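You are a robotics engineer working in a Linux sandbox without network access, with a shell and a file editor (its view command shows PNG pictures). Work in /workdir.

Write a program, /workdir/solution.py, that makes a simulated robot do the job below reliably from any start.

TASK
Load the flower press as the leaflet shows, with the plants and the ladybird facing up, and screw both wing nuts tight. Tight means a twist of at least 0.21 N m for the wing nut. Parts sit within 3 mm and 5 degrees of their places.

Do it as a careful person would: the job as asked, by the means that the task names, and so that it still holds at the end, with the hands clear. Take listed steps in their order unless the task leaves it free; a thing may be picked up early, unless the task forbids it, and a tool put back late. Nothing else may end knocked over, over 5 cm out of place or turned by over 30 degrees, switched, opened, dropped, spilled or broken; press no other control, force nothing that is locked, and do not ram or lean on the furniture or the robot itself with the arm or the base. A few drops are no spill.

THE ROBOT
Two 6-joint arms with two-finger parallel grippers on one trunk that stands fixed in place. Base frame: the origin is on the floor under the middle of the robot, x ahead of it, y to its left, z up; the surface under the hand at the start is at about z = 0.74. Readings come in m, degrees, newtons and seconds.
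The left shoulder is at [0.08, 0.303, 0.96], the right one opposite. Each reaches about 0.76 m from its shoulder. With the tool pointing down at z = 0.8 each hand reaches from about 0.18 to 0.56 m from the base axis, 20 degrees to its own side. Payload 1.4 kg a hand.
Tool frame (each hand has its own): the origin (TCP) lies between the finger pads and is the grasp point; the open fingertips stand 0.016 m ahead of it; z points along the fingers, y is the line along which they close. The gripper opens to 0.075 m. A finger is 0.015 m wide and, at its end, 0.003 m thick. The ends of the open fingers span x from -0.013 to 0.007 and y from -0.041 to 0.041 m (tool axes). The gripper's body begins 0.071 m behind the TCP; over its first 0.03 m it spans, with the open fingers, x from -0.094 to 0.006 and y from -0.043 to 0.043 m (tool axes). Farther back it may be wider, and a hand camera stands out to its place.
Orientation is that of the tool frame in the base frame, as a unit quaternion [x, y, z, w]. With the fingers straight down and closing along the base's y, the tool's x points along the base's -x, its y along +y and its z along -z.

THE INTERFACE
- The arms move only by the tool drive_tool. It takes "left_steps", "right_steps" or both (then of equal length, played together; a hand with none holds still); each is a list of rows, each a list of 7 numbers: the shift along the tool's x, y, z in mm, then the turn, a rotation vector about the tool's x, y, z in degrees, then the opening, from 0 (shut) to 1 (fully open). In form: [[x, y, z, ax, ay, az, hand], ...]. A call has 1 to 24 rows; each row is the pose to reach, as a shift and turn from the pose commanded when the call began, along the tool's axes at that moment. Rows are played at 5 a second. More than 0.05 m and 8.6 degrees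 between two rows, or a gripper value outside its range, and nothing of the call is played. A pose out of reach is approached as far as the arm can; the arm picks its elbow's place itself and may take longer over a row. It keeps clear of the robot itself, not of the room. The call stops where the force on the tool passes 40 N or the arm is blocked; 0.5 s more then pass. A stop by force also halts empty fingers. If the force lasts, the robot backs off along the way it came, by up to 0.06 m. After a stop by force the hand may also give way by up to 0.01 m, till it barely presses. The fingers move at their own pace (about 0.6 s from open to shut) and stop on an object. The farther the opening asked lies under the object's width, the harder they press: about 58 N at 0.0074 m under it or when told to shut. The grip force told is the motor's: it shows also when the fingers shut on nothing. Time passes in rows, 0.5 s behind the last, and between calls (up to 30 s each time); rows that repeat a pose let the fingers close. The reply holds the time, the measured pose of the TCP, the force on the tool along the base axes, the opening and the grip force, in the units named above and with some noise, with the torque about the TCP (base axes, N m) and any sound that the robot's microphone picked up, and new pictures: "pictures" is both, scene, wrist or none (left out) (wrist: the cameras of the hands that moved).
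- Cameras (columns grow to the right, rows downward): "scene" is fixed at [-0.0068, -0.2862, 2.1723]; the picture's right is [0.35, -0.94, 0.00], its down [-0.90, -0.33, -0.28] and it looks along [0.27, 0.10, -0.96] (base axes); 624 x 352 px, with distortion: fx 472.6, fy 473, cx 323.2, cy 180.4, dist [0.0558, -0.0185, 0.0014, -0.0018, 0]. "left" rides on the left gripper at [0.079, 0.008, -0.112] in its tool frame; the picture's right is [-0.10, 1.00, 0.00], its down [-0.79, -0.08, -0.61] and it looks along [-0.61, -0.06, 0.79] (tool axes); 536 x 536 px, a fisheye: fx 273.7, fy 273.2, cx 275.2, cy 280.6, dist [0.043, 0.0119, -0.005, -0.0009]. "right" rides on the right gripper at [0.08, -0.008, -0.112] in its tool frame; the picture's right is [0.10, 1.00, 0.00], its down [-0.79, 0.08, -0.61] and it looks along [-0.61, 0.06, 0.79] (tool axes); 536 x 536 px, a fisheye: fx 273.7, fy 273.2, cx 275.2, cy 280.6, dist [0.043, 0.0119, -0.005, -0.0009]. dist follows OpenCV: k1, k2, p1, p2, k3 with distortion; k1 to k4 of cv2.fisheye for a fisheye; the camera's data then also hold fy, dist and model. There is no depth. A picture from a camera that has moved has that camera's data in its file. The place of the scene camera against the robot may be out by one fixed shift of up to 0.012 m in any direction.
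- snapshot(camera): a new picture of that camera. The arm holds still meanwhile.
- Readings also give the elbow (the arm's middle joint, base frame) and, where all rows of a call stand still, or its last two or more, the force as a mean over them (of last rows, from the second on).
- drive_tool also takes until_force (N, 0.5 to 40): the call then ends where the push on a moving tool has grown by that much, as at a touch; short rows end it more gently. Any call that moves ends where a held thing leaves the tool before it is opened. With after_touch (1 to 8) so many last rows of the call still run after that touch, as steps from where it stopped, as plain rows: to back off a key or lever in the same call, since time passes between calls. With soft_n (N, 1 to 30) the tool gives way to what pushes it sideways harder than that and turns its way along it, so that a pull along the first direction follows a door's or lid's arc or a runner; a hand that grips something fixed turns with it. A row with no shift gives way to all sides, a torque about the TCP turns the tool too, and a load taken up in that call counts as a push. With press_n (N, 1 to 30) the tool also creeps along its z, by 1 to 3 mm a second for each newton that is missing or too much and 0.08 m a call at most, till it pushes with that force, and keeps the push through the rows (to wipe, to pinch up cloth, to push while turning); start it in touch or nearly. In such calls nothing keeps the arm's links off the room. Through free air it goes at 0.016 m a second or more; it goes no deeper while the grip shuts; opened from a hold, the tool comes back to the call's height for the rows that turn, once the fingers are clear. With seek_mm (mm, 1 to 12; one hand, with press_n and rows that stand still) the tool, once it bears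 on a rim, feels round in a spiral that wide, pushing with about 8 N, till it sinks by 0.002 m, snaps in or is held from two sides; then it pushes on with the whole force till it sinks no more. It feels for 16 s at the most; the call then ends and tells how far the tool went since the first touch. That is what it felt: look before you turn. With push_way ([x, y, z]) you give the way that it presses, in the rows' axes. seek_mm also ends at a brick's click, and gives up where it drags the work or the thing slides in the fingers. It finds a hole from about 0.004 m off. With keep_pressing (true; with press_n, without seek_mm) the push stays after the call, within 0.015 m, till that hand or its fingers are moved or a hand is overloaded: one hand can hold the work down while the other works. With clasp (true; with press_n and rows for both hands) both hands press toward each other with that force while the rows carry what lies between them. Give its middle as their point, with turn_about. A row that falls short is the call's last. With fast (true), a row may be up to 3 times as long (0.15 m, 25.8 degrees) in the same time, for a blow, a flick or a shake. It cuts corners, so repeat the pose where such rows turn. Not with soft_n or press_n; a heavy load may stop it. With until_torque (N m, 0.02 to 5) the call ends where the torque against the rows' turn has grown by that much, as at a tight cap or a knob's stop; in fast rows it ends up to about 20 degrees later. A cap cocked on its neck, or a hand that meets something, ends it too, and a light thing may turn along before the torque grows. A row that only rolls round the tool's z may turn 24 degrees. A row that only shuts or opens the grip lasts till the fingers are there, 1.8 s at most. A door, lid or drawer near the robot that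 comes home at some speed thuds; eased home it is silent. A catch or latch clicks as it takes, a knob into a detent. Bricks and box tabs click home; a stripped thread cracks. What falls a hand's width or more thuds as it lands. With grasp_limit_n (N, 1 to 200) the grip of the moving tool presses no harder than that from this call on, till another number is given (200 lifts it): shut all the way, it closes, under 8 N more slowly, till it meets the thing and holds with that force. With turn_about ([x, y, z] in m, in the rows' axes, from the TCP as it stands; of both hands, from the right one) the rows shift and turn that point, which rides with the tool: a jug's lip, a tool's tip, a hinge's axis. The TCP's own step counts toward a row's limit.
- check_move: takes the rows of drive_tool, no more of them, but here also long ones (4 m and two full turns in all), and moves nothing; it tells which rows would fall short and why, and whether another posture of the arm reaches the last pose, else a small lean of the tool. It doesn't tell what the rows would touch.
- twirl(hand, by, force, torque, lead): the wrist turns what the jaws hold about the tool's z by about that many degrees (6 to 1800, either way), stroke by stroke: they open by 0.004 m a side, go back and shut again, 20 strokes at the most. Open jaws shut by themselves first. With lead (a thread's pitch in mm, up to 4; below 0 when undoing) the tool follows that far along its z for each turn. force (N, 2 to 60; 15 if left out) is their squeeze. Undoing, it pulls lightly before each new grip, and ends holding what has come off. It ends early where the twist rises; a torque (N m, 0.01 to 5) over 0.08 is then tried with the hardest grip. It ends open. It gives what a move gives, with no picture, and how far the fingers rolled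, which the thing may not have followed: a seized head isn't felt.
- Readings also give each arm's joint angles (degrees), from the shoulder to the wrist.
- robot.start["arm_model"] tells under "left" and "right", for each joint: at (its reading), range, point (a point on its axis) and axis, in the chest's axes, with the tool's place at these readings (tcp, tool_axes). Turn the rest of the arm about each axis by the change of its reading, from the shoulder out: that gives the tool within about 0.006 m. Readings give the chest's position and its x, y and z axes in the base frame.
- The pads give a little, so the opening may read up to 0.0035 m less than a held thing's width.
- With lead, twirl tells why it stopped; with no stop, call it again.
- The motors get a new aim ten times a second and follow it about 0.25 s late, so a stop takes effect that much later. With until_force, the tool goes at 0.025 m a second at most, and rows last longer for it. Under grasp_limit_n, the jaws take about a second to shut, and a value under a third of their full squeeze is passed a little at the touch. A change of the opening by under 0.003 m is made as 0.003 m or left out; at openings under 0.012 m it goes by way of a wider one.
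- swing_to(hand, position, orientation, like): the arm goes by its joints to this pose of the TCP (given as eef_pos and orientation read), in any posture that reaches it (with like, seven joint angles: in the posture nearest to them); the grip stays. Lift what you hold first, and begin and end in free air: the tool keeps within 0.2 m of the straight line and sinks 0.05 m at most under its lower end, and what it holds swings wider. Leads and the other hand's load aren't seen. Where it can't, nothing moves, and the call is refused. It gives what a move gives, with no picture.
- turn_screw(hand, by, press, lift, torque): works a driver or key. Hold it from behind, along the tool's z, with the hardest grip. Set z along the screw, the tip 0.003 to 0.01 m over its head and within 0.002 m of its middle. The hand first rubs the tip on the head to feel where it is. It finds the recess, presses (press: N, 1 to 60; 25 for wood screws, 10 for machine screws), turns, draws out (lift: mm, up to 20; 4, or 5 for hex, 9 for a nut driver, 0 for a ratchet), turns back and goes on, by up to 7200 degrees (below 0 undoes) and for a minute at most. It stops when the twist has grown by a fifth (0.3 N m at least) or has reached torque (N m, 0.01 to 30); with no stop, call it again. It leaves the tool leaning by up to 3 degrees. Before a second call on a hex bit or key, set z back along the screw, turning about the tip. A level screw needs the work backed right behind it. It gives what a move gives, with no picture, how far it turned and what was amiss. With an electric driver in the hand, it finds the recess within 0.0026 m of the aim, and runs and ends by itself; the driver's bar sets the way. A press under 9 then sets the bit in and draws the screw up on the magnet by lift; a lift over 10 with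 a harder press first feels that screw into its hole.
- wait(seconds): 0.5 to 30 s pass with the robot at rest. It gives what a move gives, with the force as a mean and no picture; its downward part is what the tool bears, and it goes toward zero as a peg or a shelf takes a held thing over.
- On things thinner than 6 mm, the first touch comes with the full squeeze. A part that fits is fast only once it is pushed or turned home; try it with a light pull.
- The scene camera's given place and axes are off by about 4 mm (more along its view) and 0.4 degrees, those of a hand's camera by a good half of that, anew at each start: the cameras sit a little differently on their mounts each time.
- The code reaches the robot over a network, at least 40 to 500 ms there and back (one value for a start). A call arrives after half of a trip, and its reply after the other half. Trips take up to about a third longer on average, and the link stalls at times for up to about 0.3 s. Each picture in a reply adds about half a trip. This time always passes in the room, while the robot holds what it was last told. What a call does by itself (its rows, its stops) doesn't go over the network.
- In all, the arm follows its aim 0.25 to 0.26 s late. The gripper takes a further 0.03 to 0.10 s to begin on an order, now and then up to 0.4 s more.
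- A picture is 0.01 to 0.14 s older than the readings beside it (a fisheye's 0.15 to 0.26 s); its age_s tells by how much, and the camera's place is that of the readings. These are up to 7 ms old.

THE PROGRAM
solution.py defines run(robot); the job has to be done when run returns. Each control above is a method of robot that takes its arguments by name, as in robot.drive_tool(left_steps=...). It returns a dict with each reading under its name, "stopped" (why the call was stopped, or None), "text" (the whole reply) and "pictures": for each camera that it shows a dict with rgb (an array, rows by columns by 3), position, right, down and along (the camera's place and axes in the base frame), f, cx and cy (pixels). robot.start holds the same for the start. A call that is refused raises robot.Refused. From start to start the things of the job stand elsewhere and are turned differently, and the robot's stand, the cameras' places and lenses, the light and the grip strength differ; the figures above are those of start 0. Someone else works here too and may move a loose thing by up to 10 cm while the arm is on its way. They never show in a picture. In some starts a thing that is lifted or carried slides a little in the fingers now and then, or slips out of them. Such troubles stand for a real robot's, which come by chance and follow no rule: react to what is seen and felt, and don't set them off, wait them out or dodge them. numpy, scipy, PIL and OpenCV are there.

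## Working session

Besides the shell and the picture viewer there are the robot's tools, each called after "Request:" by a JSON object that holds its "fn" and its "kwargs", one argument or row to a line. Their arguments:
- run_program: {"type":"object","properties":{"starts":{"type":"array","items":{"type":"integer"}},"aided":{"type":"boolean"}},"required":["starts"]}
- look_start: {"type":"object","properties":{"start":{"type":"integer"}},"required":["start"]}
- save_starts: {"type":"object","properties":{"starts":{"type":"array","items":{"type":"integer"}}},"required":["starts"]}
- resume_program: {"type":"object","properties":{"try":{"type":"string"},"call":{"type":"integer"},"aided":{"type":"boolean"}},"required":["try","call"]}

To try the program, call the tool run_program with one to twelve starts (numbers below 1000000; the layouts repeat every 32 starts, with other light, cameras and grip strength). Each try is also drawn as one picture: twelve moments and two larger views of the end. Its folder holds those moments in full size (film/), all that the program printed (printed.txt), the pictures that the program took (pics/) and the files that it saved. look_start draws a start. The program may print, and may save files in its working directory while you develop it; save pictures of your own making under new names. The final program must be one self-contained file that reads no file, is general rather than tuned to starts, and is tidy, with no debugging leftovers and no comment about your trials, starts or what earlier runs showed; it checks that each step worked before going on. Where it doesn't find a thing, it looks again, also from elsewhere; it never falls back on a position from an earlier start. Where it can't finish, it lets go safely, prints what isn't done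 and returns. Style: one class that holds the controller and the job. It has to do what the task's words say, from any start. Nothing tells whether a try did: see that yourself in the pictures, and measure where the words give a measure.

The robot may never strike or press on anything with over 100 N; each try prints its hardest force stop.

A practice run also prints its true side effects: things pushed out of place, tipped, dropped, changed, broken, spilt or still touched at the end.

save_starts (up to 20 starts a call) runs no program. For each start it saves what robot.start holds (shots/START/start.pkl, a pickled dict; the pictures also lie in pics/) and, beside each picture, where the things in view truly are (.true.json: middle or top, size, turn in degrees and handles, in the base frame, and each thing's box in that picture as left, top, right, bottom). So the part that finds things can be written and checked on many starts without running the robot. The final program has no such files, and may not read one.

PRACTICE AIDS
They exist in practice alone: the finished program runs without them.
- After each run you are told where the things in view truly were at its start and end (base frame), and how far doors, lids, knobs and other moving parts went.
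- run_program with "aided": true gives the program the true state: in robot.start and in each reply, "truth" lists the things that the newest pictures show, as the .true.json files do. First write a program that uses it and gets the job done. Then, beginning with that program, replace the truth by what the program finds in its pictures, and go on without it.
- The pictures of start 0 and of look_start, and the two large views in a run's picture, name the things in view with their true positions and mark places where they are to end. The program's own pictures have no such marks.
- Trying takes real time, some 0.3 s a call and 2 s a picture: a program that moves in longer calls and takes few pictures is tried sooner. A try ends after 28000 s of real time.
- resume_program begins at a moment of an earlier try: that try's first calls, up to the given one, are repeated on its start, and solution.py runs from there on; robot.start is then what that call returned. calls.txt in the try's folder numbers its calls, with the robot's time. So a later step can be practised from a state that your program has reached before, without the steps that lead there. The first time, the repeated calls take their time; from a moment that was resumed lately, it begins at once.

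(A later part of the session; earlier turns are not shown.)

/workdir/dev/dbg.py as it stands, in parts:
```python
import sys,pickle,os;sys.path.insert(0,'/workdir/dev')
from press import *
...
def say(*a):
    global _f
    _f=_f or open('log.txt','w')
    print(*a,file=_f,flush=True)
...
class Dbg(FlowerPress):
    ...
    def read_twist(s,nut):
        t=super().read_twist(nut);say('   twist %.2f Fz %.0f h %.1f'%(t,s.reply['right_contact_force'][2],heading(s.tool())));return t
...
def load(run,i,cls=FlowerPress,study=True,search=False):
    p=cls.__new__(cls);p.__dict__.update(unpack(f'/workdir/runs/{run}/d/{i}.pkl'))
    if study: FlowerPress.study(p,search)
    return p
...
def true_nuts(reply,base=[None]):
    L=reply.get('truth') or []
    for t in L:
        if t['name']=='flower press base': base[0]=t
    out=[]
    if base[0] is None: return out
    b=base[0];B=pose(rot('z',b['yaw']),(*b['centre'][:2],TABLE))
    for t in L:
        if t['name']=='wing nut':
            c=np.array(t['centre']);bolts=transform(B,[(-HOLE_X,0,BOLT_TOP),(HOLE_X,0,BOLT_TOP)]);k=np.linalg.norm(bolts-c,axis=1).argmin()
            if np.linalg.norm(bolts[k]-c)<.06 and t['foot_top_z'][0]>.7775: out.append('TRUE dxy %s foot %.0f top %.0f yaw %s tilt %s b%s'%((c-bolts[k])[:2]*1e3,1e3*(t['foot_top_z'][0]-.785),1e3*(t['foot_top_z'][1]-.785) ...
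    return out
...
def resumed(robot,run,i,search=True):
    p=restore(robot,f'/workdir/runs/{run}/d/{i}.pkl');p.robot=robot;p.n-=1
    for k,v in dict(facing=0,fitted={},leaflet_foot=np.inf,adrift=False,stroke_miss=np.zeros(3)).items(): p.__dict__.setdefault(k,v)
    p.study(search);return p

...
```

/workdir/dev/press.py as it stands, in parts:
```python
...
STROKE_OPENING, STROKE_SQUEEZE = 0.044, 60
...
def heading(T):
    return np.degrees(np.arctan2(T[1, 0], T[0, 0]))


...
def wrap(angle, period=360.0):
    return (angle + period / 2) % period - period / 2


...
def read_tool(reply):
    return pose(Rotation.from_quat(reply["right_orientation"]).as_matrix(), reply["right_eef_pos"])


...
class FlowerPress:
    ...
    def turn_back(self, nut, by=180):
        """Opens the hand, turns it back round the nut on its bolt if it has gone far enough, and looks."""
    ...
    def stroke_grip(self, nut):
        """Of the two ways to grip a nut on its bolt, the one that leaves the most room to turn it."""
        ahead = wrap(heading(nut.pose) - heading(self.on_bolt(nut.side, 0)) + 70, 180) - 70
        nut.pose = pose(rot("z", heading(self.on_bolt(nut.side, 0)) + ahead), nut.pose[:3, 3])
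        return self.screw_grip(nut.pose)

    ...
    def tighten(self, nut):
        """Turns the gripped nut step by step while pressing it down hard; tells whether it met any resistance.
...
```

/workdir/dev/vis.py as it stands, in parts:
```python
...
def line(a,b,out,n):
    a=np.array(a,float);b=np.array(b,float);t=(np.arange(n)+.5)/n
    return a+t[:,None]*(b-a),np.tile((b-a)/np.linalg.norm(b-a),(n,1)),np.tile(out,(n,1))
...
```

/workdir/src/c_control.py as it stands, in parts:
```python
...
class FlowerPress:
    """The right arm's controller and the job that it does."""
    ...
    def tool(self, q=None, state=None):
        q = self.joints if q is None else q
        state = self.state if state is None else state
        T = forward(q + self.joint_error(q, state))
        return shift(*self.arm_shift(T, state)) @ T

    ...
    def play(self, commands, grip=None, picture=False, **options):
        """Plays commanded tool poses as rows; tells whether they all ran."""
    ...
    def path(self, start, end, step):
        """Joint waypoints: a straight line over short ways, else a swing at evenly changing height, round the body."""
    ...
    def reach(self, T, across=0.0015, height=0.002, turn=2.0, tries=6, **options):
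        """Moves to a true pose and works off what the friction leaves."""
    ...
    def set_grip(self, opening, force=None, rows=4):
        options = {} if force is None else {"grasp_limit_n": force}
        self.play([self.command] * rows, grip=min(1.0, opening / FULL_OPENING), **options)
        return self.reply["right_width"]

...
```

```bash
cd /workdir; cat > dev/u7.py <<'E'
import re,glob,sys
for f in sorted(glob.glob(f'runs/{sys.argv[1]}*/log.txt')):
    L=open(f).read().split('\n');last=''
    for i,l in enumerate(L):
        if l.startswith('PIC'): last=l
        if l.startswith('> tighten'):
            tw=[];j=i+1
            while not L[j].startswith('< tighten'):
                m=re.match(r'   twist (\S+) Fz (\S+) h (\S+)',L[j]);j+=1
                if m: tw.append(list(map(float,m.groups())))
            nxt=next(x for x in L[j:] if x.startswith('PIC'))
            g=lambda x:(re.findall(r'yaw (\S+) tilt \S+ b(\S+)',x))
            a,b=g(last),g(nxt);db=(float(b[0][1])-float(a[0][1])+180)%360-180 if a and b else 999
            print(f[14:-8],' '.join('%.0f'%(100*t[0]) for t in tw),'| F %.0f turn %.0f press %.0f'%(tw[-1][1],(tw[-1][2]-tw[0][2]+180)%360-180,db) if tw else '','END' if any(x.startswith('< run_down') for x in L[j:j+3]) else '')
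E
python dev/u7.py 046; grep -h "would meet\|at its end\|short by" runs/046*/log.txt | cut -c1-220 | head
```

```text
163 22 21 29 29 27 36 31 37 42 39 38 39 | F 27 turn -32 press 999 END
163 22 21 23 29 37 36 38 34 38 42 | F 27 turn -26 press 999 END
164 29 35 37 36 42 36 44 | F 30 turn -17 press 999 END
164 28 35 33 41 40 46 | F 29 turn -14 press 999 END
191 15 15 11 15 17 18 26 24 25 7 6 6 | F 29 turn -34 press 999 
191 25 33 25 38 37 7 10 8 | F 30 turn -22 press 999 
191 24 38 9 6 10 7 6 | F 29 turn -19 press 999 
191 40 40 29 14 9 10 9 | F 28 turn -20 press 999 
191 39 44 | F 28 turn -3 press 999 END
191 24 29 32 33 36 35 36 11 6 5 | F 28 turn -28 press 999 
191 37 35 7 9 6 5 10 | F 28 turn -20 press 999 
191 39 42 | F 28 turn -3 press 999 END
216 26 31 34 38 40 42 40 37 | F 29 turn -21 press 999 END
216 22 30 30 33 35 39 36 42 | F 28 turn -20 press 999 END
218 22 19 24 27 30 35 31 35 14 11 14 | F 29 turn -31 press 999 
218 28 34 12 13 8 15 14 | F 27 turn -19 press 999 
218 33 34 9 6 14 11 8 | F 28 turn -19 press 999 
218 36 34 | F 28 turn -3 press 999 END
218 23 24 25 28 29 35 26 20 8 14 11 | F 28 turn -30 press 999 
218 32 39 24 21 3 13 21 16 14 10 | F 29 turn -28 press 999 
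218 38 35 19 -2 5 14 2 | F 27 turn -20 press 999 
218 6 10 7 9 11 13 17 | F 29 turn -17 press 999 
218 22 32 30 | F 27 turn -5 press 999 END
221 16 17 21 21 27 30 28 32 37 32 35 35 39 | F 28 turn -35 press 999 END
221 21 22 22 25 28 35 34 40 35 35 39 32 | F 30 turn -32 press 999 END
222 21 23 27 30 32 37 41 36 40 39 39 | F 28 turn -29 press 999 END
222 19 21 23 30 29 32 34 40 41 36 41 | F 30 turn -29 press 999 END
224 29 31 33 35 37 35 40 42 | F 29 turn -20 press 999 END
224 22 33 37 39 38 36 40 32 | F 28 turn -20 press 999 END
225 23 26 28 26 30 31 30 29 13 14 12 | F 26 turn -30 press 999 
225 27 34 35 31 | F 27 turn -9 press 999 END
225 26 32 32 34 37 30 23 2 16 12 | F 27 turn -28 press 999 
225 29 32 34 | F 29 turn -6 press 999 END
236 22 29 30 31 29 33 36 31 | F 28 turn -20 press 999 END
236 23 25 28 32 34 33 13 8 16 | F 28 turn -24 press 999 
236 25 33 33 41 12 6 10 | F 25 turn -18 press 999 
236 21 31 33 | F 28 turn -5 press 999 END
240 28 31 31 32 32 36 41 40 | F 30 turn -20 press 999 END
240 33 34 36 36 37 40 37 | F 27 turn -18 press 999 END
248 20 24 25 23 31 34 33 35 36 36 39 | F 28 turn -29 press 999 END
248 28 31 36 31 35 38 39 41 | F 26 turn -20 press 999 END
```

```bash
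cd /workdir && cat > dev/u7.py <<'E'
import re,glob,sys,pickle;sys.path.insert(0,'/workdir/dev')
from dbg import *
def tr(f,line):
    d=pickle.load(open(f[:-7]+'d/%s.pkl'%line.split()[1],'rb'));r=d['reply'];T=r.get('truth') or []
    b=[t for t in T if t['name']=='flower press base'];n=[t for t in T if t['name']=='wing nut' and t['centre'][2]>.78]
    return r,b,n
for f in sorted(glob.glob(f'runs/{sys.argv[1]}*/log.txt')):
    L=open(f).read().split('\n');last=''
    for i,l in enumerate(L):
        if l.startswith('PIC'): last=l
        if l.startswith('> tighten'):
            tw=[];j=i+1
            while not L[j].startswith('< tighten'):
                m=re.match(r'   twist (\S+) Fz (\S+) h (\S+)',L[j]);j+=1
                if m: tw.append(list(map(float,m.groups())))
            r,b,n=tr(f,last);P=np.array(r['right_eef_pos']);ex=''
            for x in [x for x in L[j:] if x.startswith('PIC')][:3]:
                r2,b2,n2=tr(f,x);n,n2=([t for t in N if np.linalg.norm(P-t['centre'])<.05] for N in(n,n2))
                if b and b2 and n and n2:
                    db=wrap(b2[0]['yaw']-b[0]['yaw']);ex='press %.0f nut %.0f shift %.0f'%(db,wrap(n2[0]['yaw']-n[0]['yaw']-db),1e3*np.linalg.norm(np.subtract(n2[0]['centre'],n[0]['centre'])));break
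            print(f[14:-8],' '.join('%.0f'%(100*t[0]) for t in tw),'| F %.0f turn %.0f'%(tw[-1][1],wrap(tw[-1][2]-tw[0][2])) if tw else '',ex,'END' if any(x.startswith('< run_down') for x in L[j:j+3]) else '','c',l.split()[2],'pic',last.split()[1])
E
python dev/u7.py 046
```

```text
163 22 21 29 29 27 36 31 37 42 39 38 39 | F 27 turn -32 press -3 nut -25 shift 3 END c 269 pic 54
163 22 21 23 29 37 36 38 34 38 42 | F 27 turn -26 press -1 nut -25 shift 2 END c 527 pic 93
164 29 35 37 36 42 36 44 | F 30 turn -17 press -1 nut -15 shift 2 END c 282 pic 56
164 28 35 33 41 40 46 | F 29 turn -14 press 1 nut -12 shift 3 END c 456 pic 83
191 15 15 11 15 17 18 26 24 25 7 6 6 | F 29 turn -34 press 0 nut -32 shift 1  c 447 pic 84
191 25 33 25 38 37 7 10 8 | F 30 turn -22 press -2 nut -14 shift 1  c 470 pic 86
191 24 38 9 6 10 7 6 | F 29 turn -19 press -1 nut -15 shift 3  c 489 pic 88
191 40 40 29 14 9 10 9 | F 28 turn -20 press -2 nut -12 shift 1  c 513 pic 92
191 39 44 | F 28 turn -3 press -1 nut -1 shift 1 END c 535 pic 96
191 24 29 32 33 36 35 36 11 6 5 | F 28 turn -28 press -1 nut -23 shift 0  c 701 pic 120
191 37 35 7 9 6 5 10 | F 28 turn -20 press -1 nut -17 shift 1  c 730 pic 125
191 39 42 | F 28 turn -3 press -2 nut 0 shift 1 END c 753 pic 129
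216 26 31 34 38 40 42 40 37 | F 29 turn -21 press -1 nut -18 shift 3 END c 333 pic 68
216 22 30 30 33 35 39 36 42 | F 28 turn -20 press -1 nut -17 shift 1 END c 491 pic 95
218 22 19 24 27 30 35 31 35 14 11 14 | F 29 turn -31 press -1 nut -25 shift 2  c 270 pic 54
218 28 34 12 13 8 15 14 | F 27 turn -19 press -1 nut -12 shift 0  c 291 pic 56
218 33 34 9 6 14 11 8 | F 28 turn -19 press -1 nut -13 shift 0  c 308 pic 58
218 36 34 | F 28 turn -3 press -1 nut -1 shift 6 END c 331 pic 62
218 23 24 25 28 29 35 26 20 8 14 11 | F 28 turn -30 press 0 nut -15 shift 6  c 507 pic 90
218 32 39 24 21 3 13 21 16 14 10 | F 29 turn -28 press 0 nut -13 shift 10  c 548 pic 96
218 38 35 19 -2 5 14 2 | F 27 turn -20 press -2 nut 56 shift 10  c 566 pic 98
218 6 10 7 9 11 13 17 | F 29 turn -17 press -1 nut -20 shift 1  c 604 pic 105
218 22 32 30 | F 27 turn -5 press 1 nut -2 shift 1 END c 638 pic 111
221 16 17 21 21 27 30 28 32 37 32 35 35 39 | F 28 turn -35 press -1 nut -31 shift 4 END c 308 pic 58
221 21 22 22 25 28 35 34 40 35 35 39 32 | F 30 turn -32 press -2 nut -26 shift 4 END c 519 pic 92
222 21 23 27 30 32 37 41 36 40 39 39 | F 28 turn -29 press 0 nut -22 shift 2 END c 275 pic 59
222 19 21 23 30 29 32 34 40 41 36 41 | F 30 turn -29 press -2 nut -23 shift 2 END c 434 pic 85
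224 29 31 33 35 37 35 40 42 | F 29 turn -20 press -3 nut -14 shift 0 END c 318 pic 67
224 22 33 37 39 38 36 40 32 | F 28 turn -20 press 1 nut -14 shift 4 END c 461 pic 89
225 23 26 28 26 30 31 30 29 13 14 12 | F 26 turn -30 press -1 nut -15 shift 4  c 339 pic 77
225 27 34 35 31 | F 27 turn -9 press 0 nut -2 shift 3 END c 361 pic 79
225 26 32 32 34 37 30 23 2 16 12 | F 27 turn -28 press -1 nut -18 shift 4  c 558 pic 110
225 29 32 34 | F 29 turn -6 press -2 nut -4 shift 2 END c 577 pic 112
236 22 29 30 31 29 33 36 31 | F 28 turn -20 press 0 nut -15 shift 1 END c 291 pic 60
236 23 25 28 32 34 33 13 8 16 | F 28 turn -24 press 0 nut -16 shift 1  c 453 pic 87
236 25 33 33 41 12 6 10 | F 25 turn -18 press 0 nut -7 shift 4  c 473 pic 89
236 21 31 33 | F 28 turn -5 press 1 nut 0 shift 3 END c 488 pic 91
240 28 31 31 32 32 36 41 40 | F 30 turn -20 press -1 nut -15 shift 3 END c 304 pic 66
240 33 34 36 36 37 40 37 | F 27 turn -18 press -1 nut -16 shift 1 END c 538 pic 102
248 20 24 25 23 31 34 33 35 36 36 39 | F 28 turn -29 press 0 nut -27 shift 2 END c 347 pic 70
248 28 31 36 31 35 38 39 41 | F 26 turn -20 press -1 nut -17 shift 1 END c 487 pic 92
```

```bash
cd /workdir && grep -n "PIC 8[3-9] \|PIC 9[0-6] \|call 4[4-9]\|call 5[0-4]" runs/046_start191/log.txt | cut -c1-230; grep -h "sound\|heard" runs/04[236]*/log.txt | cut -c100-260 | sort | uniq -c | sort -rn | head -5; cat > solution.py <<'E'
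import sys;sys.path.insert(0,'/workdir/dev')
from dbg import *
def tr(p):
    r=p.reply;T=r.get('truth') or [];P=np.array(r['right_eef_pos'])
    return ' '.join('%s %s y%s t%s z%s'%(t['name'][:4],(np.array(t['centre'])*1e3).round(1).tolist(),t['yaw'],t.get('tilt'),t.get('foot_top_z')) for t in T if t['name'] in('ladybird board',) or t['name']=='wing nut' and np.linalg.norm(P-t['centre'])<.05)
def run(robot):
    p=resumed(robot,'046_start191',84,False);nut=list(p.fitted.values())[-1];k=[0]
    def rt(nut):
        t=FlowerPress.read_twist(p,nut);p.play([p.command],picture=True);k[0]+=1
        cv2.imwrite('t%02d.png'%k[0],p.reply['pictures']['right']['rgb'][:,:,::-1])
        say(k[0],'tw %.2f %.2f h %.1f z %.1f w %.1f g %.0f'%(t,FlowerPress.read_twist(p,nut),heading(p.tool()),1e3*p.tool()[2,3],1e3*p.reply['right_width'],p.reply['right_grip_force']),p.reply['right_contact_force'],tr(p));return t
    p.read_twist=rt
    for i in range(3):
        say('start',tr(p));nut.hard_steps=0
        p.reach(p.stroke_grip(nut),tries=2,step=.008);p.set_grip(0,STROKE_SQUEEZE,4);rt(nut)
        p.tighten(nut);rt(nut);p.turn_back(nut,0)
E
```

```text
170:PIC 83 c 437 t1116 base:T(0.99,1) nut:T(1.00,73) B 561 -301 -177 n-b 0.0 0.2 -7.5 tilt 1 miss 0.0 0.9 2.9
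171:  call 440 t 1128.0 tool (490.2 -300.2 799.4 | h-68.19 rx-0.26 ry-14.12) w 0.0315 F [-0.3, 0.7, 4.0] -0.11 stopped in row 23 (right hand): the torque grew by the amount asked; t 
173:PIC 84 c 443 t1136 base:T(0.97,3) nut:T(0.96,73) B 563 -299 -176 n-b 0.2 0.4 -7.4 tilt 1 miss -3.8 -0.4 -0.0
188:PIC 85 c 463 t1165 base:T(0.97,4) nut:T(0.96,73) B 564 -300 -177 n-b -1.4 0.6 -8.3 tilt 1 miss 0.8 1.7 1.1
189:PIC 86 c 466 t1174 base:T(0.97,4) nut:T(0.95,70) B 563 -300 -178 n-b -1.4 0.0 -7.9 tilt 1 miss 1.4 1.0 2.0
200:PIC 87 c 482 t1198 base:T(0.95,2) nut:T(0.99,75) B 563 -301 -180 n-b -1.8 -0.4 -7.2 tilt 1 miss -0.6 0.1 1.6
201:PIC 88 c 485 t1206 base:T(0.94,2) nut:T(0.99,77) B 564 -302 -180 n-b -0.4 0.5 -8.3 tilt 1 miss -3.9 0.7 3.5
211:PIC 89 c 500 t1229 base:T(0.99,1) nut:T(0.93,72) B 564 -301 180 n-b -1.7 0.6 -7.5 tilt 1 miss 1.7 -0.1 0.4
215:PIC 90 c 506 t1240 base:T(0.96,2) nut:T(0.90,70) B 564 -301 -180
216:PIC 91 c 508 t1247 base:T(0.97,4) nut:T(1.00,78) B 564 -301 180 n-b -0.9 1.6 -8.0 tilt 1 miss 7.0 -1.1 38.4
217:PIC 92 c 511 t1255 base:T(0.98,1) nut:T(0.97,73) B 564 -301 180 n-b -1.2 1.2 -7.9 tilt 1 miss 1.0 0.5 5.5
228:PIC 93 c 524 t1275 base:T(0.74,4) nut:T(0.90,70) B 564 -302 179 n-b -2.4 1.9 -6.9 tilt 1 miss 3.2 0.7 2.9
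230:PIC 94 c 529 t1285 base:T(0.97,2) nut:T(0.86,72) B 563 -302 179
231:PIC 95 c 531 t1293 base:T(0.95,4) nut:T(1.00,76) B 563 -302 178 n-b -0.8 1.3 -7.4 tilt 1 miss 8.0 -2.7 37.3
232:PIC 96 c 534 t1301 base:T(0.99,1) nut:T(0.90,68) B 563 -302 178 n-b -1.3 1.5 -7.7 tilt 1 miss 0.7 0.9 4.6
```

Request:
{"fn": "resume_program", "kwargs": {
  "try": "046_start191",
  "call": 443,
  "aided": true
}}

```text
start 191: the program crashed; ended at 1185 s after 38 calls; force stops 0; side effects: press lid is still touched; picture: runs/047_start191/film.png
truly, at the start (base frame, m): flower press base middle [0.574, -0.288, 0.762], turned -178.0 degrees; daisy blotter middle [0.599, -0.022, 0.753], turned -65.0 degrees; corrugated card middle [0.542, -0.523, 0.754], turned -85.0 degrees; fern blotter middle [0.632, -0.515, 0.753], turned -85.0 degrees; corrugated card middle [0.517, -0.06, 0.754], turned -65.0 degrees; ladybird board middle [0.68, 0.017, 0.756], turned -65.0 degrees; wing nut middle [0.42, -0.139, 0.747], turned 179.0 degrees; wing nut middle [0.566, -0.379, 0.747], turned -77.0 degrees; stubby screwdriver middle [0.383, 0.271, 0.792], turned 86.0 degrees; cross screw middle [0.383, 0.37, 0.752], turned 90.0 degrees; cross screw middle [0.383, 0.33, 0.752], turned 110.0 degrees; fittings stand middle [0.383, 0.379, 0.758], turned -90.0 degrees; name plate middle [0.383, 0.475, 0.762], turned -90.0 degrees; dinosaur stand middle [0.514, 0.42, 0.748], turned -90.0 degrees; tail spike piece middle [0.482, 0.185, 0.768], turned 0.0 degrees; orange rib middle [0.528, 0.185, 0.793], turned 0.0 degrees
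truly, at the end (base frame, m): flower press base middle [0.558, -0.298, 0.762], turned -177.0 degrees; daisy blotter middle [0.559, -0.298, 0.755], turned 3.0 degrees; corrugated card middle [0.559, -0.299, 0.759], turned 3.0 degrees; fern blotter middle [0.559, -0.299, 0.762], turned 3.0 degrees; corrugated card middle [0.559, -0.299, 0.766], turned -177.0 degrees; ladybird board middle [0.558, -0.299, 0.772], turned 4.0 degrees; wing nut middle [0.42, -0.139, 0.747], turned 179.0 degrees; wing nut middle [0.49, -0.302, 0.786], turned 166.0 degrees; stubby screwdriver middle [0.383, 0.271, 0.792], turned 86.0 degrees; cross screw middle [0.383, 0.37, 0.752], turned 90.0 degrees; cross screw middle [0.383, 0.33, 0.752], turned 110.0 degrees; fittings stand middle [0.383, 0.379, 0.758], turned -90.0 degrees; name plate middle [0.383, 0.475, 0.762], turned -90.0 degrees; drying rest middle [0.586, -0.519, 0.746], turned -85.0 degrees; dinosaur stand middle [0.514, 0.42, 0.748], turned -90.0 degrees; drying rest middle [0.589, -0.026, 0.746], turned -65.0 degrees
Traceback (most recent call last):
  File "solution.py", line 16, in run
    p.tighten(nut);rt(nut);p.turn_back(nut,0)
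                           ~~~~~~~~~~~^^^^^^^
  File "/workdir/dev/press.py", line 2219, in turn_back
    self.study(False)
    ~~~~~~~~~~^^^^^^^
  File "/workdir/dev/dbg.py", line 56, in study
    super().study(search)
    ~~~~~~~~~~~~~^^^^^^^^
  File "/workdir/dev/press.py", line 1139, in study
    self.take_view()
    ~~~~~~~~~~~~~~^^
  File "/workdir/dev/dbg.py", line 30, in take_view
    pickle.dump(pre,open(f'd/{s.n}.pkl','wb'))
    ~~~~~~~~~~~^^^^^^^^^^^^^^^^^^^^^^^^^^^^^^^
AttributeError: Can't get local object 'run.<locals>.rt'
```

```bash
cd /workdir && cut -c1-250 runs/047_start191/log.txt; python - <<'E'
import cv2,numpy as np,glob
fs=sorted(glob.glob('/workdir/runs/047_start191/t*.png'));ims=[cv2.resize(cv2.imread(f)[205:315,200:350],None,fx=2,fy=2,interpolation=cv2.INTER_CUBIC) for f in fs]
ims+=[ims[0]*0]*(-len(ims)%4);cv2.imwrite('/workdir/view/a.jpg',np.vstack([np.hstack(ims[k:k+4]) for k in range(0,len(ims),4)]))
E
```

```text
PIC 83 c 443 t1136 base:T(0.97,3) nut:T(0.96,73) B 563 -299 -176 n-b 0.2 0.4 -7.4 tilt 1 miss -3.8 -0.4 -0.0
start lady [560.0, -297.0, 772.0] y5.0 t0 z[0.768, 0.777] wing [492.0, -302.0, 786.0] y-157.0 t0 z[0.777, 0.795]
1 tw 0.05 0.01 h -65.3 z 798.9 w 31.7 g 52 [-1.5, 0.0, -0.4] lady [559.0, -297.0, 772.0] y5.0 t0 z[0.768, 0.777] wing [491.0, -302.0, 786.0] y-157.0 t0 z[0.777, 0.795]
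> tighten 448 nut
2 tw 0.11 0.10 h -66.3 z 789.3 w 31.5 g 52 [2.0, 0.7, 26.8] lady [559.0, -297.0, 772.0] y5.0 t0 z[0.768, 0.777] wing [491.0, -302.0, 786.0] y-158.0 t0 z[0.777, 0.795]
3 tw 0.15 0.13 h -69.3 z 786.8 w 31.5 g 52 [2.0, 0.7, 28.0] lady [559.0, -297.0, 772.0] y5.0 t0 z[0.768, 0.777] wing [491.0, -302.0, 786.0] y-161.0 t0 z[0.777, 0.795]
4 tw 0.13 0.09 h -72.1 z 788.4 w 31.5 g 52 [2.1, 0.1, 26.1] lady [559.0, -297.0, 772.0] y5.0 t0 z[0.768, 0.777] wing [491.0, -302.0, 786.0] y-164.0 t0 z[0.777, 0.795]
5 tw 0.17 0.14 h -75.3 z 786.6 w 31.5 g 52 [2.9, -0.1, 28.9] lady [559.0, -297.0, 772.0] y5.0 t0 z[0.768, 0.777] wing [491.0, -302.0, 786.0] y-167.0 t0 z[0.777, 0.795]
6 tw 0.20 0.18 h -78.1 z 784.4 w 31.5 g 52 [2.0, 1.0, 28.9] lady [559.0, -297.0, 772.0] y5.0 t0 z[0.768, 0.777] wing [491.0, -302.0, 786.0] y-169.0 t0 z[0.777, 0.795]
7 tw 0.18 0.14 h -80.9 z 784.6 w 31.5 g 52 [-0.6, 1.2, 27.1] lady [559.0, -298.0, 772.0] y5.0 t0 z[0.768, 0.777] wing [490.0, -302.0, 786.0] y-172.0 t0 z[0.777, 0.795]
8 tw 0.24 0.18 h -84.0 z 784.7 w 31.5 g 52 [2.6, 0.6, 29.0] lady [558.0, -298.0, 772.0] y5.0 t0 z[0.768, 0.777] wing [490.0, -302.0, 786.0] y-175.0 t0 z[0.777, 0.795]
9 tw 0.25 0.18 h -86.9 z 784.1 w 31.5 g 52 [1.9, 0.0, 29.0] lady [558.0, -298.0, 772.0] y4.0 t0 z[0.768, 0.777] wing [490.0, -302.0, 786.0] y-177.0 t0 z[0.777, 0.795]
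10 tw 0.28 0.25 h -89.6 z 783.6 w 31.5 g 52 [3.2, 1.2, 29.2] lady [558.0, -298.0, 772.0] y4.0 t0 z[0.768, 0.777] wing [490.0, -302.0, 786.0] y-180.0 t0 z[0.777, 0.795]
11 tw 0.30 0.24 h -92.6 z 783.8 w 31.5 g 52 [1.3, 1.4, 26.9] lady [558.0, -298.0, 772.0] y4.0 t0 z[0.768, 0.777] wing [490.0, -302.0, 786.0] y177.0 t0 z[0.777, 0.795]
12 tw 0.30 0.27 h -95.7 z 783.3 w 31.5 g 52 [1.1, 0.5, 28.5] lady [558.0, -298.0, 772.0] y4.0 t0 z[0.768, 0.777] wing [490.0, -302.0, 786.0] y175.0 t0 z[0.777, 0.795]
13 tw 0.08 0.09 h -99.8 z 783.0 w 31.5 g 52 [1.8, 0.5, 30.8] lady [558.0, -298.0, 772.0] y4.0 t0 z[0.767, 0.777] wing [490.0, -302.0, 786.0] y171.0 t0 z[0.777, 0.795]
14 tw 0.12 0.08 h -102.5 z 782.9 w 31.5 g 52 [2.5, 0.6, 30.7] lady [558.0, -298.0, 772.0] y4.0 t0 z[0.767, 0.777] wing [490.0, -302.0, 786.0] y168.0 t0 z[0.777, 0.795]
15 tw 0.08 0.09 h -105.5 z 783.3 w 31.5 g 52 [0.5, 1.3, 27.1] lady [558.0, -299.0, 772.0] y4.0 t0 z[0.767, 0.777] wing [490.0, -302.0, 786.0] y165.0 t0 z[0.777, 0.795]
< tighten 478 True
16 tw -0.04 -0.07 h -104.6 z 798.2 w 31.5 g 52 [-0.8, 0.7, -2.4] lady [558.0, -299.0, 772.0] y4.0 t0 z[0.768, 0.777] wing [490.0, -302.0, 786.0] y166.0 t0 z[0.777, 0.795]
```

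View /workdir/view/a.jpg

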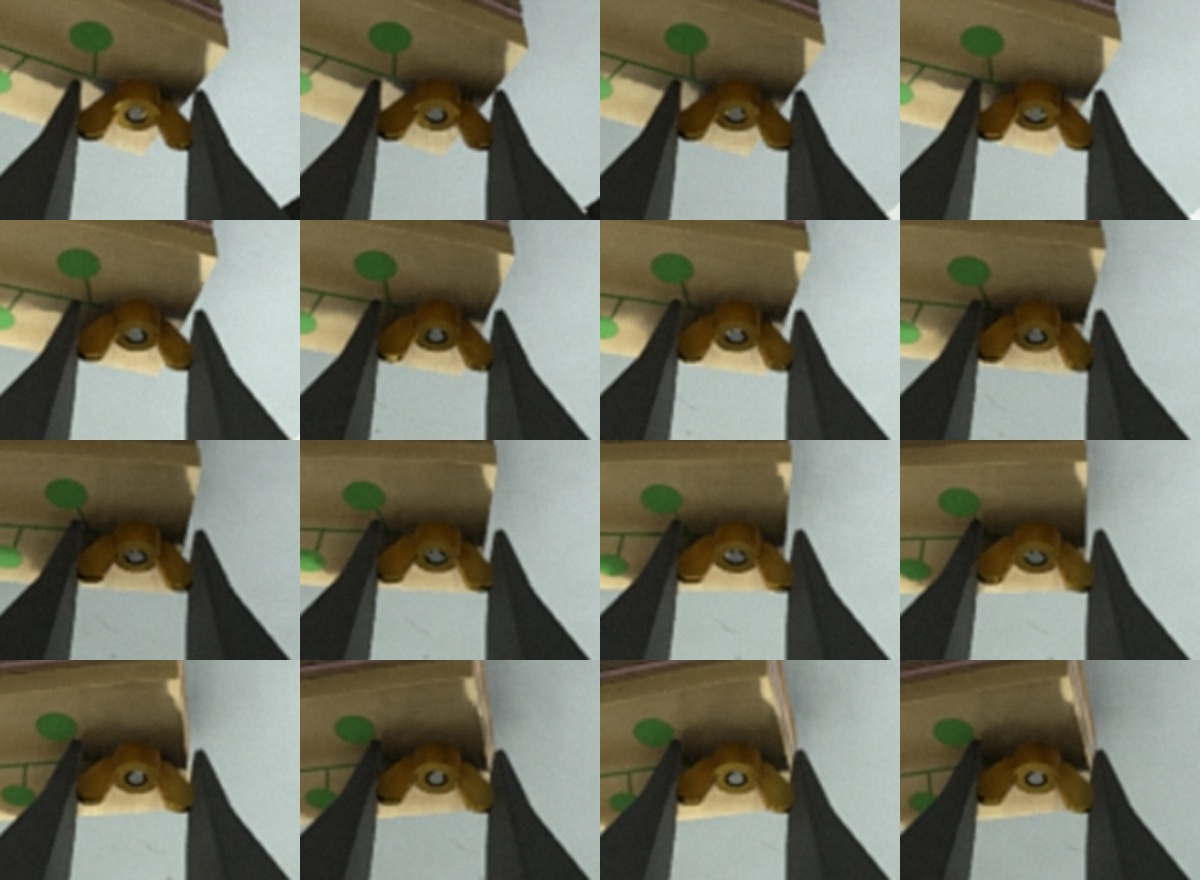

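```bash
cd /workdir && ls && wc -l src/*.py && cat src/g_screw.py
```

```text
dev
pics
runs
shots
solution.py
src
start0
view
   232 src/a_geometry.py
   455 src/b_vision.py
   493 src/c_control.py
    81 src/d_survey.py
   460 src/e_sheets.py
   268 src/f_nuts.py
   378 src/g_screw.py
  2367 total

    # ------------------------------------------------------------ bringing the press within reach

    def on_bolt(self, side, height, press=None):
        """The pose of a nut with its foot so high over a bolt's top and its wings where a stroke begins."""
        point = transform(self.slab_pose(self.base) if press is None else press, [side * HOLE_X, 0, BOLT_TOP + height])
        return pose(rot("z", bearing(point) + 5), point)

    def screw_grip(self, T, turn=0):
        """The grip on a nut at T, turned by so much, that keeps the fingertips well off the board under it."""
        return shift(z=0.0035) @ self.nut_grip(T @ pose(rot("z", turn)), 0, SCREW_LEAN)

    def stroke_margin(self, side, press=None):
        """The least joint margin of a half turn round a bolt."""
        T = self.on_bolt(side, 0, press)
        return min(self.margin(self.screw_grip(T, -angle), TIGHT_PRESS + 6) for angle in range(0, 181, 45))

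    def press_grip(self, goal):
        """A pose in the press's frame that pinches its long sides both where it stands and at a goal, or None."""
        here, boxes, others = self.slab_pose(self.base), self.obstacles(), self.obstacles(self.base)
        for _, grip in self.sheet_grips(-0.004, (0,)):
            if (all(self.margin(shift(z=z) @ T @ grip) > 3 for T in (here, goal) for z in (0, 0.022))
                    and self.clearance(here @ grip, SHEET_OPENING, boxes) > 0
                    and self.clearance(goal @ grip, SHEET_OPENING, others) > 0):
                return grip
        return None

    def move_press(self, goal, grip):
        """Pinches the press by its long sides and sets it down at a goal."""
        planned = self.slab_pose(self.base)
        self.travel(self.raised(planned @ grip, 0.055), grip=SHEET_OPENING / FULL_OPENING)
        self.look()
        here = self.slab_pose(self.base)
        if self.base.seen and np.linalg.norm(here[:3, 3] - planned[:3, 3]) < 0.01:
            self.reach(self.raised(here @ grip, 0.04), 0.002, 0.004, 2, step=0.008)
            self.reach(here @ grip, 0.002, 0.002, 2, 3, step=0.005)
            if abs(self.set_grip(0, SHEET_SQUEEZE, 7) - WIDTH) < 0.004:
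                lift = shift(z=0.022)
                self.move(lift @ here @ grip, lift @ goal @ grip, step=0.006, learn=False)
                self.lower_onto(shift(z=-0.001) @ goal @ grip, 0.004)
                self.place_slab(self.base, goal, 0.004, 3.0)
            self.let_go(SHEET_OPENING, 0.055)
        self.find_press()

    def shift_press(self, suits):
        """Moves the press to the nearest free place that suits; tells whether there is one."""
        here, steps = self.slab_pose(self.base), np.arange(-0.2, 0.201, 0.01)
        moves = sorted(itertools.product(steps, steps, range(-90, 91, 15)),
                       key=lambda move: np.hypot(move[0], move[1]) + 0.001 * abs(move[2]))
        for x, y, turn in moves:
            goal = shift(x, y) @ here @ pose(rot("z", turn))
            radii = reach_of(transform(goal, HOLES).T)
            if 0.24 < radii.min() and radii.max() < 0.495 and self.has_room(self.base, goal, 0.008) and suits(goal):
                grip = self.press_grip(goal)
                if grip is not None:
                    self.move_press(goal, grip)
                    return True
        return False

    def bring_within_reach(self, side):
        """Moves the press, no more than need be, if the hand can't turn a nut on this bolt where it stands."""
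        for _ in range(4):
            if self.stroke_margin(side) > 9 or not self.shift_press(lambda goal: self.stroke_margin(side, goal) > 14):
                break
        if self.stroke_margin(side) < 3:
            raise RuntimeError("a bolt is out of the hand's reach")

    def make_room(self, point):
        """Moves the press away from a point if it stands too close to it."""
        def is_clear(T):
            return box_distance((T, LENGTH / 2, WIDTH / 2, TABLE + BOLT_TOP), point[None])[0] > 0.04

        if not is_clear(self.slab_pose(self.base)):
            self.shift_press(is_clear)

    def put_press_back(self, home):
        for _ in range(3):
            error = untwist(inverse(home) @ self.slab_pose(self.base))
            if np.linalg.norm(error[3:]) < 0.035 and abs(np.degrees(error[2])) < 20:
                return
            goals = [home @ twist(share * error) for share in (0.15, 0.3, 0.45, 0.0)]
            goals = [goal for goal in goals if self.has_room(self.base, goal, 0.003) and self.press_grip(goal) is not None]
            if not goals:
                return
            self.move_press(goals[0], self.press_grip(goals[0]))

    # ------------------------------------------------------------ screwing

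    def bear_down(self, T, start, end, **options):
        """Changes the force with which the hand presses down at T."""
        return self.follow([self.joints_for(T)] * 3, rest=1, press=np.linspace(start, end, 4)[1:], **options)

    def turn_range(self, nut, tool, most):
        """How far the hand at a tool pose can turn a nut clockwise."""
        in_nut = inverse(nut.pose) @ tool
        angle = 0
        while angle < most and self.margin(nut.pose @ pose(rot("z", -angle - 5)) @ in_nut) > 3:
            angle += 5
        return min(angle, most)

    def read_twist(self, nut):
        """The torque against a clockwise turn about a nut's axis."""
        lever = self.tool()[:3, 3] - nut.pose[:3, 3]
        return self.reply["right_ft_torque"][2] + np.cross(lever, self.reply["right_contact_force"])[2]

    def turn_nut(self, nut, by, force, **options):
        """Turns the gripped nut clockwise about its axis while pressing it down; tells whether it ran freely."""
        start = self.tool()
        in_nut = inverse(nut.pose) @ start
        by = self.turn_range(nut, start, by)
        angles = np.linspace(0, by, int(np.ceil(by / 7.9)) + 1)[1:]
        free = self.bear_down(start, LIGHT_PRESS, force) and by > 0 and self.follow(
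            [self.joints_for(nut.pose @ pose(rot("z", -angle)) @ in_nut) for angle in angles],
            rest=0, press=force, **options)
        if free:
            nut.idle_twists.append(self.read_twist(nut))
        nut.pose = nut.pose @ pose(rot("z", wrap(heading(self.tool()) - heading(start) + 90) - 90))
        self.bear_down(nut.pose @ in_nut, force * free, 0)
        return free

    def press_in_camera(self, nut):
        """The press as a new picture alone shows it, whether it stands or hangs from the held nut; or None."""
        self.play([self.command] * 2, picture=True)
        self.take_view()
        standing, bolt = self.expect(self.base)[0], shift(nut.side * HOLE_X, 0, BOLT_TOP - 0.002)
        hanging = shift(*nut.in_camera[:3, 3] - (standing @ bolt)[:3, 3]) @ standing
        for turn in (0, *range(-12, -181, -12)):
            fits = [self.fit_stack(T @ bolt @ pose(rot("z", turn)) @ inverse(bolt), pose_doubt(3, 0.004), (8, 5, 3))
                    for T in (standing, hanging)]
            fits = [fit for fit in fits if fit is not None and fit.valid]
            if fits:
                return max(fits, key=lambda fit: fit.score).pose
        return None

    def gap_to_bolt(self, nut):
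        """How far a new picture shows the held nut from its seat on the bolt, across the line of sight; 0 if unsure."""
        press = self.press_in_camera(nut)
        if press is None or not self.holds_nut():
            return 0.0
        seat = transform(press, [nut.side * HOLE_X, 0, BOLT_TOP - 0.0025])
        return np.linalg.norm(np.cross(seat, nut.in_camera[:3, 3])) / np.linalg.norm(seat)

    def gauge_nut(self, nut):
        """Rests the held nut on the board, where a picture tells just how far it is from the camera."""
        inward = -0.036 * nut.side * self.slab_pose(self.base)[:3, 0]
        rest = shift(*inward) @ self.on_bolt(nut.side, self.stack_height() - BOLT_TOP) @ inverse(self.mount() @ nut.in_camera)
        above = shift(z=0.017) @ rest
        if min(self.margin(rest), self.margin(above)) < 1:
            return
        self.move(above, rest, step=0.004, rest=0)
        self.bear_down(rest, 0, LIGHT_PRESS)
        press = self.press_in_camera(nut)
        if press is not None and nut.seen:
            gap = transform(inverse(press) @ nut.in_camera, NUT_POINTS)[:, 2].min() - self.stack_height() + GAUGE_SINK
            sight = nut.in_camera[:3, 3]
            nut.in_camera = nut.gripped = shift(*-np.clip(gap, -0.005, 0.005) * sight / (sight @ press[:3, 2])) @ nut.in_camera
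        self.move(above, step=0.004, rest=0)

    def has_caught(self, nut):
        """Pulls lightly: a nut that has caught its thread takes the press along, and is set down again."""
        start, height = self.tool(), 0.007
        for rise, least, most in ((0.008, 0.0001, 0.0025), (0.015, 0.0, 0.006)):
            while self.tool()[2, 3] < start[2, 3] + rise and height < rise + 0.008:
                height = max(height + 0.003, rise + 0.002)
                self.move(self.raised(start, height), step=0.003, learn=False)
            if least <= self.gap_to_bolt(nut) < most:
                self.move(start, step=0.003, learn=False)
                return True
        return False

    def holds_upright(self, nut):
        return self.holds_nut() and abs(swing_of(self.mount() @ nut.in_camera) - SCREW_LEAN) < 15

    def seat_nut(self, nut, nudge):
        """Lines the held nut up over its bolt and sets it lightly on the tip; tells whether it got there."""
        def target(height):
            return shift(*nudge) @ self.on_bolt(nut.side, height) @ inverse(self.mount() @ nut.in_camera)

        def misfit(tool):
            held = self.mount() @ nut.in_camera
            error = untwist(inverse(target(0.003) @ held) @ tool @ held)
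            return np.r_[np.degrees(error[:3]) / [2.5, 2.5, 6], error[3:] / [0.0006, 0.0006, 0.002]]

        if not self.holds_upright(nut) or min(self.margin(target(z)) for z in (0, 0.008)) < 1:
            return False
        self.move(target(0.008), target(0.003), step=0.004)
        self.look()
        if not (nut.seen and self.base.seen):
            return False
        self.settle(misfit, 6)
        self.move(target(-0.001), step=0.001, rest=0, learn=False)
        self.bear_down(target(-0.001), 0, LIGHT_PRESS)
        return True

    def start_nut(self, nut, side):
        """Sets the held nut on a bolt and turns it until its thread has caught; tells whether it has."""
        nut.side, nut.idle_twists = side, []
        for attempt in range(10):
            over = self.on_bolt(side, 0) @ inverse(self.mount() @ nut.in_camera)
            if not self.holds_upright(nut) or self.margin(over) < 1 or (attempt > 1 and not nut.seen):
                return False
            self.travel(self.raised(over, 0.02))
            self.look(search=True)
            if not self.base.seen:
                self.find_press()
                continue
            if self.holds_upright(nut) and attempt % 3 < 2:
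                self.gauge_nut(nut)
            if self.seat_nut(nut, spiral(attempt)):
                held = self.camera() @ nut.in_camera
                nut.pose = pose(rot("z", heading(held)), held[:3, 3])
                self.turn_nut(nut, 180, LIGHT_PRESS + 1)
                caught = self.has_caught(nut)
                self.place_slab(self.base, self.slab_pose(self.base), 0.004, 3.0)
                if caught:
                    return True
        return False

    def turn_back(self, nut, by=180):
        """Opens the hand, turns it back round the nut on its bolt if it has gone far enough, and looks."""
        self.set_grip(STROKE_OPENING, rows=1)
        back = by * np.floor((wrap(heading(self.on_bolt(nut.side, 0)) - heading(nut.pose) - 90) + 110) / 180)
        turns = np.linspace(0, back, int(back / 12) + 1)[1:] if back > 0 else [0]
        waypoints = [self.joints_for(shift(*-self.stroke_miss * turn / 180) @ self.screw_grip(nut.pose, turn)) for turn in turns]
        if min(map(joint_margin, waypoints)) < 0:
            nut.seen = None
            return
        self.place_slab(self.base, self.slab_pose(self.base), 0.002, 2.0 + 4 * (self.adrift or not self.base.seen))
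        self.follow(waypoints, rest=5, learn=False, fast=True, picture=True)
        self.study(False)
        if nut.seen and back > 0:
            self.stroke_miss += 0.5 * np.clip(self.tool()[:3, 3] - self.stroke_grip(nut)[:3, 3], -0.004, 0.004)

    def stroke_grip(self, nut):
        """Of the two ways to grip a nut on its bolt, the one that leaves the most room to turn it."""
        ahead = wrap(heading(nut.pose) - heading(self.on_bolt(nut.side, 0)) + 70, 180) - 70
        nut.pose = pose(rot("z", heading(self.on_bolt(nut.side, 0)) + ahead), nut.pose[:3, 3])
        return self.screw_grip(nut.pose)

    def return_to_nut(self, nut):
        """Backs off, finds the press, and comes down round the nut again; tells whether it is still on its bolt."""
        self.let_go(STROKE_OPENING)
        self.find_press()
        self.bring_within_reach(nut.side)
        for turn in (0, -60, -120):
            above = self.raised(self.screw_grip(self.on_bolt(nut.side, 0), turn), 0.027)
            self.travel(above, grip=STROKE_OPENING / FULL_OPENING)
            self.look()
            if nut.seen:
                self.travel(self.raised(self.stroke_grip(nut), 0.03))
                self.move(self.stroke_grip(nut), step=0.005)
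                self.look()
            if nut.seen:
                return True
        return False

    def tighten(self, nut):
        """Turns the gripped nut step by step while pressing it down hard; tells whether it met any resistance.

        The twist is read only roughly, so a nut counts as tight once it has borne it over several steps,
        the last two among them.
        """
        start = self.tool()
        in_nut, idle = inverse(nut.pose) @ start, max(np.median(nut.idle_twists or [0]), WRIST_FRICTION)
        force, twists = TIGHT_PRESS + 6, [0.0]
        self.bear_down(start, 0, force)
        for angle in np.arange(3, self.turn_range(nut, start, 50), 3):
            force = np.clip(force + 0.5 * (TIGHT_PRESS - self.reply["right_contact_force"][2]), TIGHT_PRESS, 46)
            if not self.follow([self.joints_for(nut.pose @ pose(rot("z", -angle)) @ in_nut)], rest=2, press=force):
                force = 0
                break
            nut.twist = self.read_twist(nut) - idle
            twists.append(nut.twist)
            nut.hard_steps += int(nut.twist > TIGHT) + 2 * (nut.twist > TIGHT + 0.15)
            if min(twists[-2:]) <= TIGHT:
                nut.hard_steps = min(nut.hard_steps, HARD_STEPS - 1)
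            if nut.hard_steps >= HARD_STEPS or (angle > 20 and max(twists[-3:]) < 0.1):
                break
        nut.pose = nut.pose @ pose(rot("z", heading(self.tool()) - heading(start)))
        self.bear_down(nut.pose @ in_nut, force, 0)
        return max(twists) > 0.1

    def run_down(self, nut):
        """Screws a nut that has caught down its bolt, half a turn at a time, and tight; tells whether it is."""
        self.held, self.fitted[nut.side] = None, nut
        nut.height, nut.twist, nut.hard_steps, seated = -0.002, 0.0, 0, False
        for _ in range(36):
            before = heading(self.slab_pose(self.base))
            self.turn_back(nut)
            dragged = self.base.seen and wrap(before - heading(self.slab_pose(self.base))) > 10
            if not (nut.seen and self.base.misses < 2 and self.stroke_margin(nut.side) > 1) and not self.return_to_nut(nut):
                del self.fitted[nut.side]
                return False
            nut.height = np.clip(nut.pose[2, 3] - TABLE - BOLT_TOP, -0.008, 0)
            grip = self.stroke_grip(nut)
            miss = untwist(inverse(grip) @ self.tool())
            if np.linalg.norm(miss[3:]) > 0.002 or abs(np.degrees(miss[2])) > 4:
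                self.reach(grip, tries=2, step=0.008)
            if abs(self.set_grip(0, STROKE_SQUEEZE, 4) - WING_SPAN) > 0.004:
                continue
            if not (seated or dragged):
                end = heading(self.on_bolt(nut.side, 0)) - 180
                seated = not self.turn_nut(nut, wrap(heading(nut.pose) - end - 110) + 110, RUN_PRESS, until_torque=0.12)
                continue
            seated = self.tighten(nut)
            if nut.hard_steps >= HARD_STEPS:
                self.let_go(STROKE_OPENING)
                self.place_slab(self.base, self.slab_pose(self.base), 0.005, 5.0)
                return True
            self.turn_back(nut, 0)
        raise RuntimeError("a wing nut doesn't get tight")

    def fasten(self, side):
        for _ in range(6):
            self.find_press()
            self.bring_within_reach(side)
            nut = self.take_nut()
            if self.start_nut(nut, side):
                if self.run_down(nut):
                    return
            else:
                self.put_away()
        raise RuntimeError("a wing nut doesn't go onto its bolt")

    # ------------------------------------------------------------ the job

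    def put_away(self):
        """Lays whatever the hand holds in a free place."""
        if self.held is not None and self.reply["right_width"] > 0.005:
            boxes, in_tool = self.obstacles(), self.mount() @ self.held.in_camera
            if self.held.kind == "nut":
                place = self.standing_place(in_tool, 180, boxes, self.free_spots(self.held, boxes), self.joints)
            else:
                place = self.laying_place(in_tool, self.sheet_places(self.held), boxes)
            if place is not None:
                return self.put_nut_down(place) if self.held.kind == "nut" else self.lay_sheet(place)
        self.let_go(min(self.reply["right_width"] + 0.014, FULL_OPENING))

    def check_press(self):
        """Looks whether the loaded press stands with both nuts down on the ladybird board."""
        unseen = set(self.fitted)
        for turn in (0, 50, -50, 90):
            if unseen:
                self.find_press(turn)
                unseen -= {side for side, nut in self.fitted.items()
                           if nut.seen and nut.pose[2, 3] < TABLE + self.stack_height() + 0.004}
        if unseen:
            raise RuntimeError("a wing nut isn't seen down on the board")

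    def do_job(self):
        self.park_left_hand()
        self.survey()
        self.choose_way_round()
        for kind in LEAFLET:
            self.load_sheet(kind)
        self.read_facing()
        home = self.slab_pose(self.base)
        for side in sorted((-1, 1), key=lambda side: -self.stroke_margin(side)):
            self.fasten(side)
        self.find_press()
        self.put_press_back(home)
        self.check_press()

    def run(self):
        try:
            self.do_job()
            print("The press is loaded; its wing nuts bore %s N m."
                  % " and ".join("%.2f" % nut.twist for nut in self.fitted.values()))
        except (RuntimeError, self.robot.Refused) as trouble:
            tight = sum(nut.hard_steps >= HARD_STEPS for nut in self.fitted.values())
            print("Not done: %s. %d of 5 sheets are loaded and %d of 2 wing nuts are tight."
                  % (trouble, len(self.stack), tight))
            self.put_away()
        self.travel(pose(DOWN, (0.32, -0.35, TABLE + 0.2)))


def run(robot):
    FlowerPress(robot).run()
```

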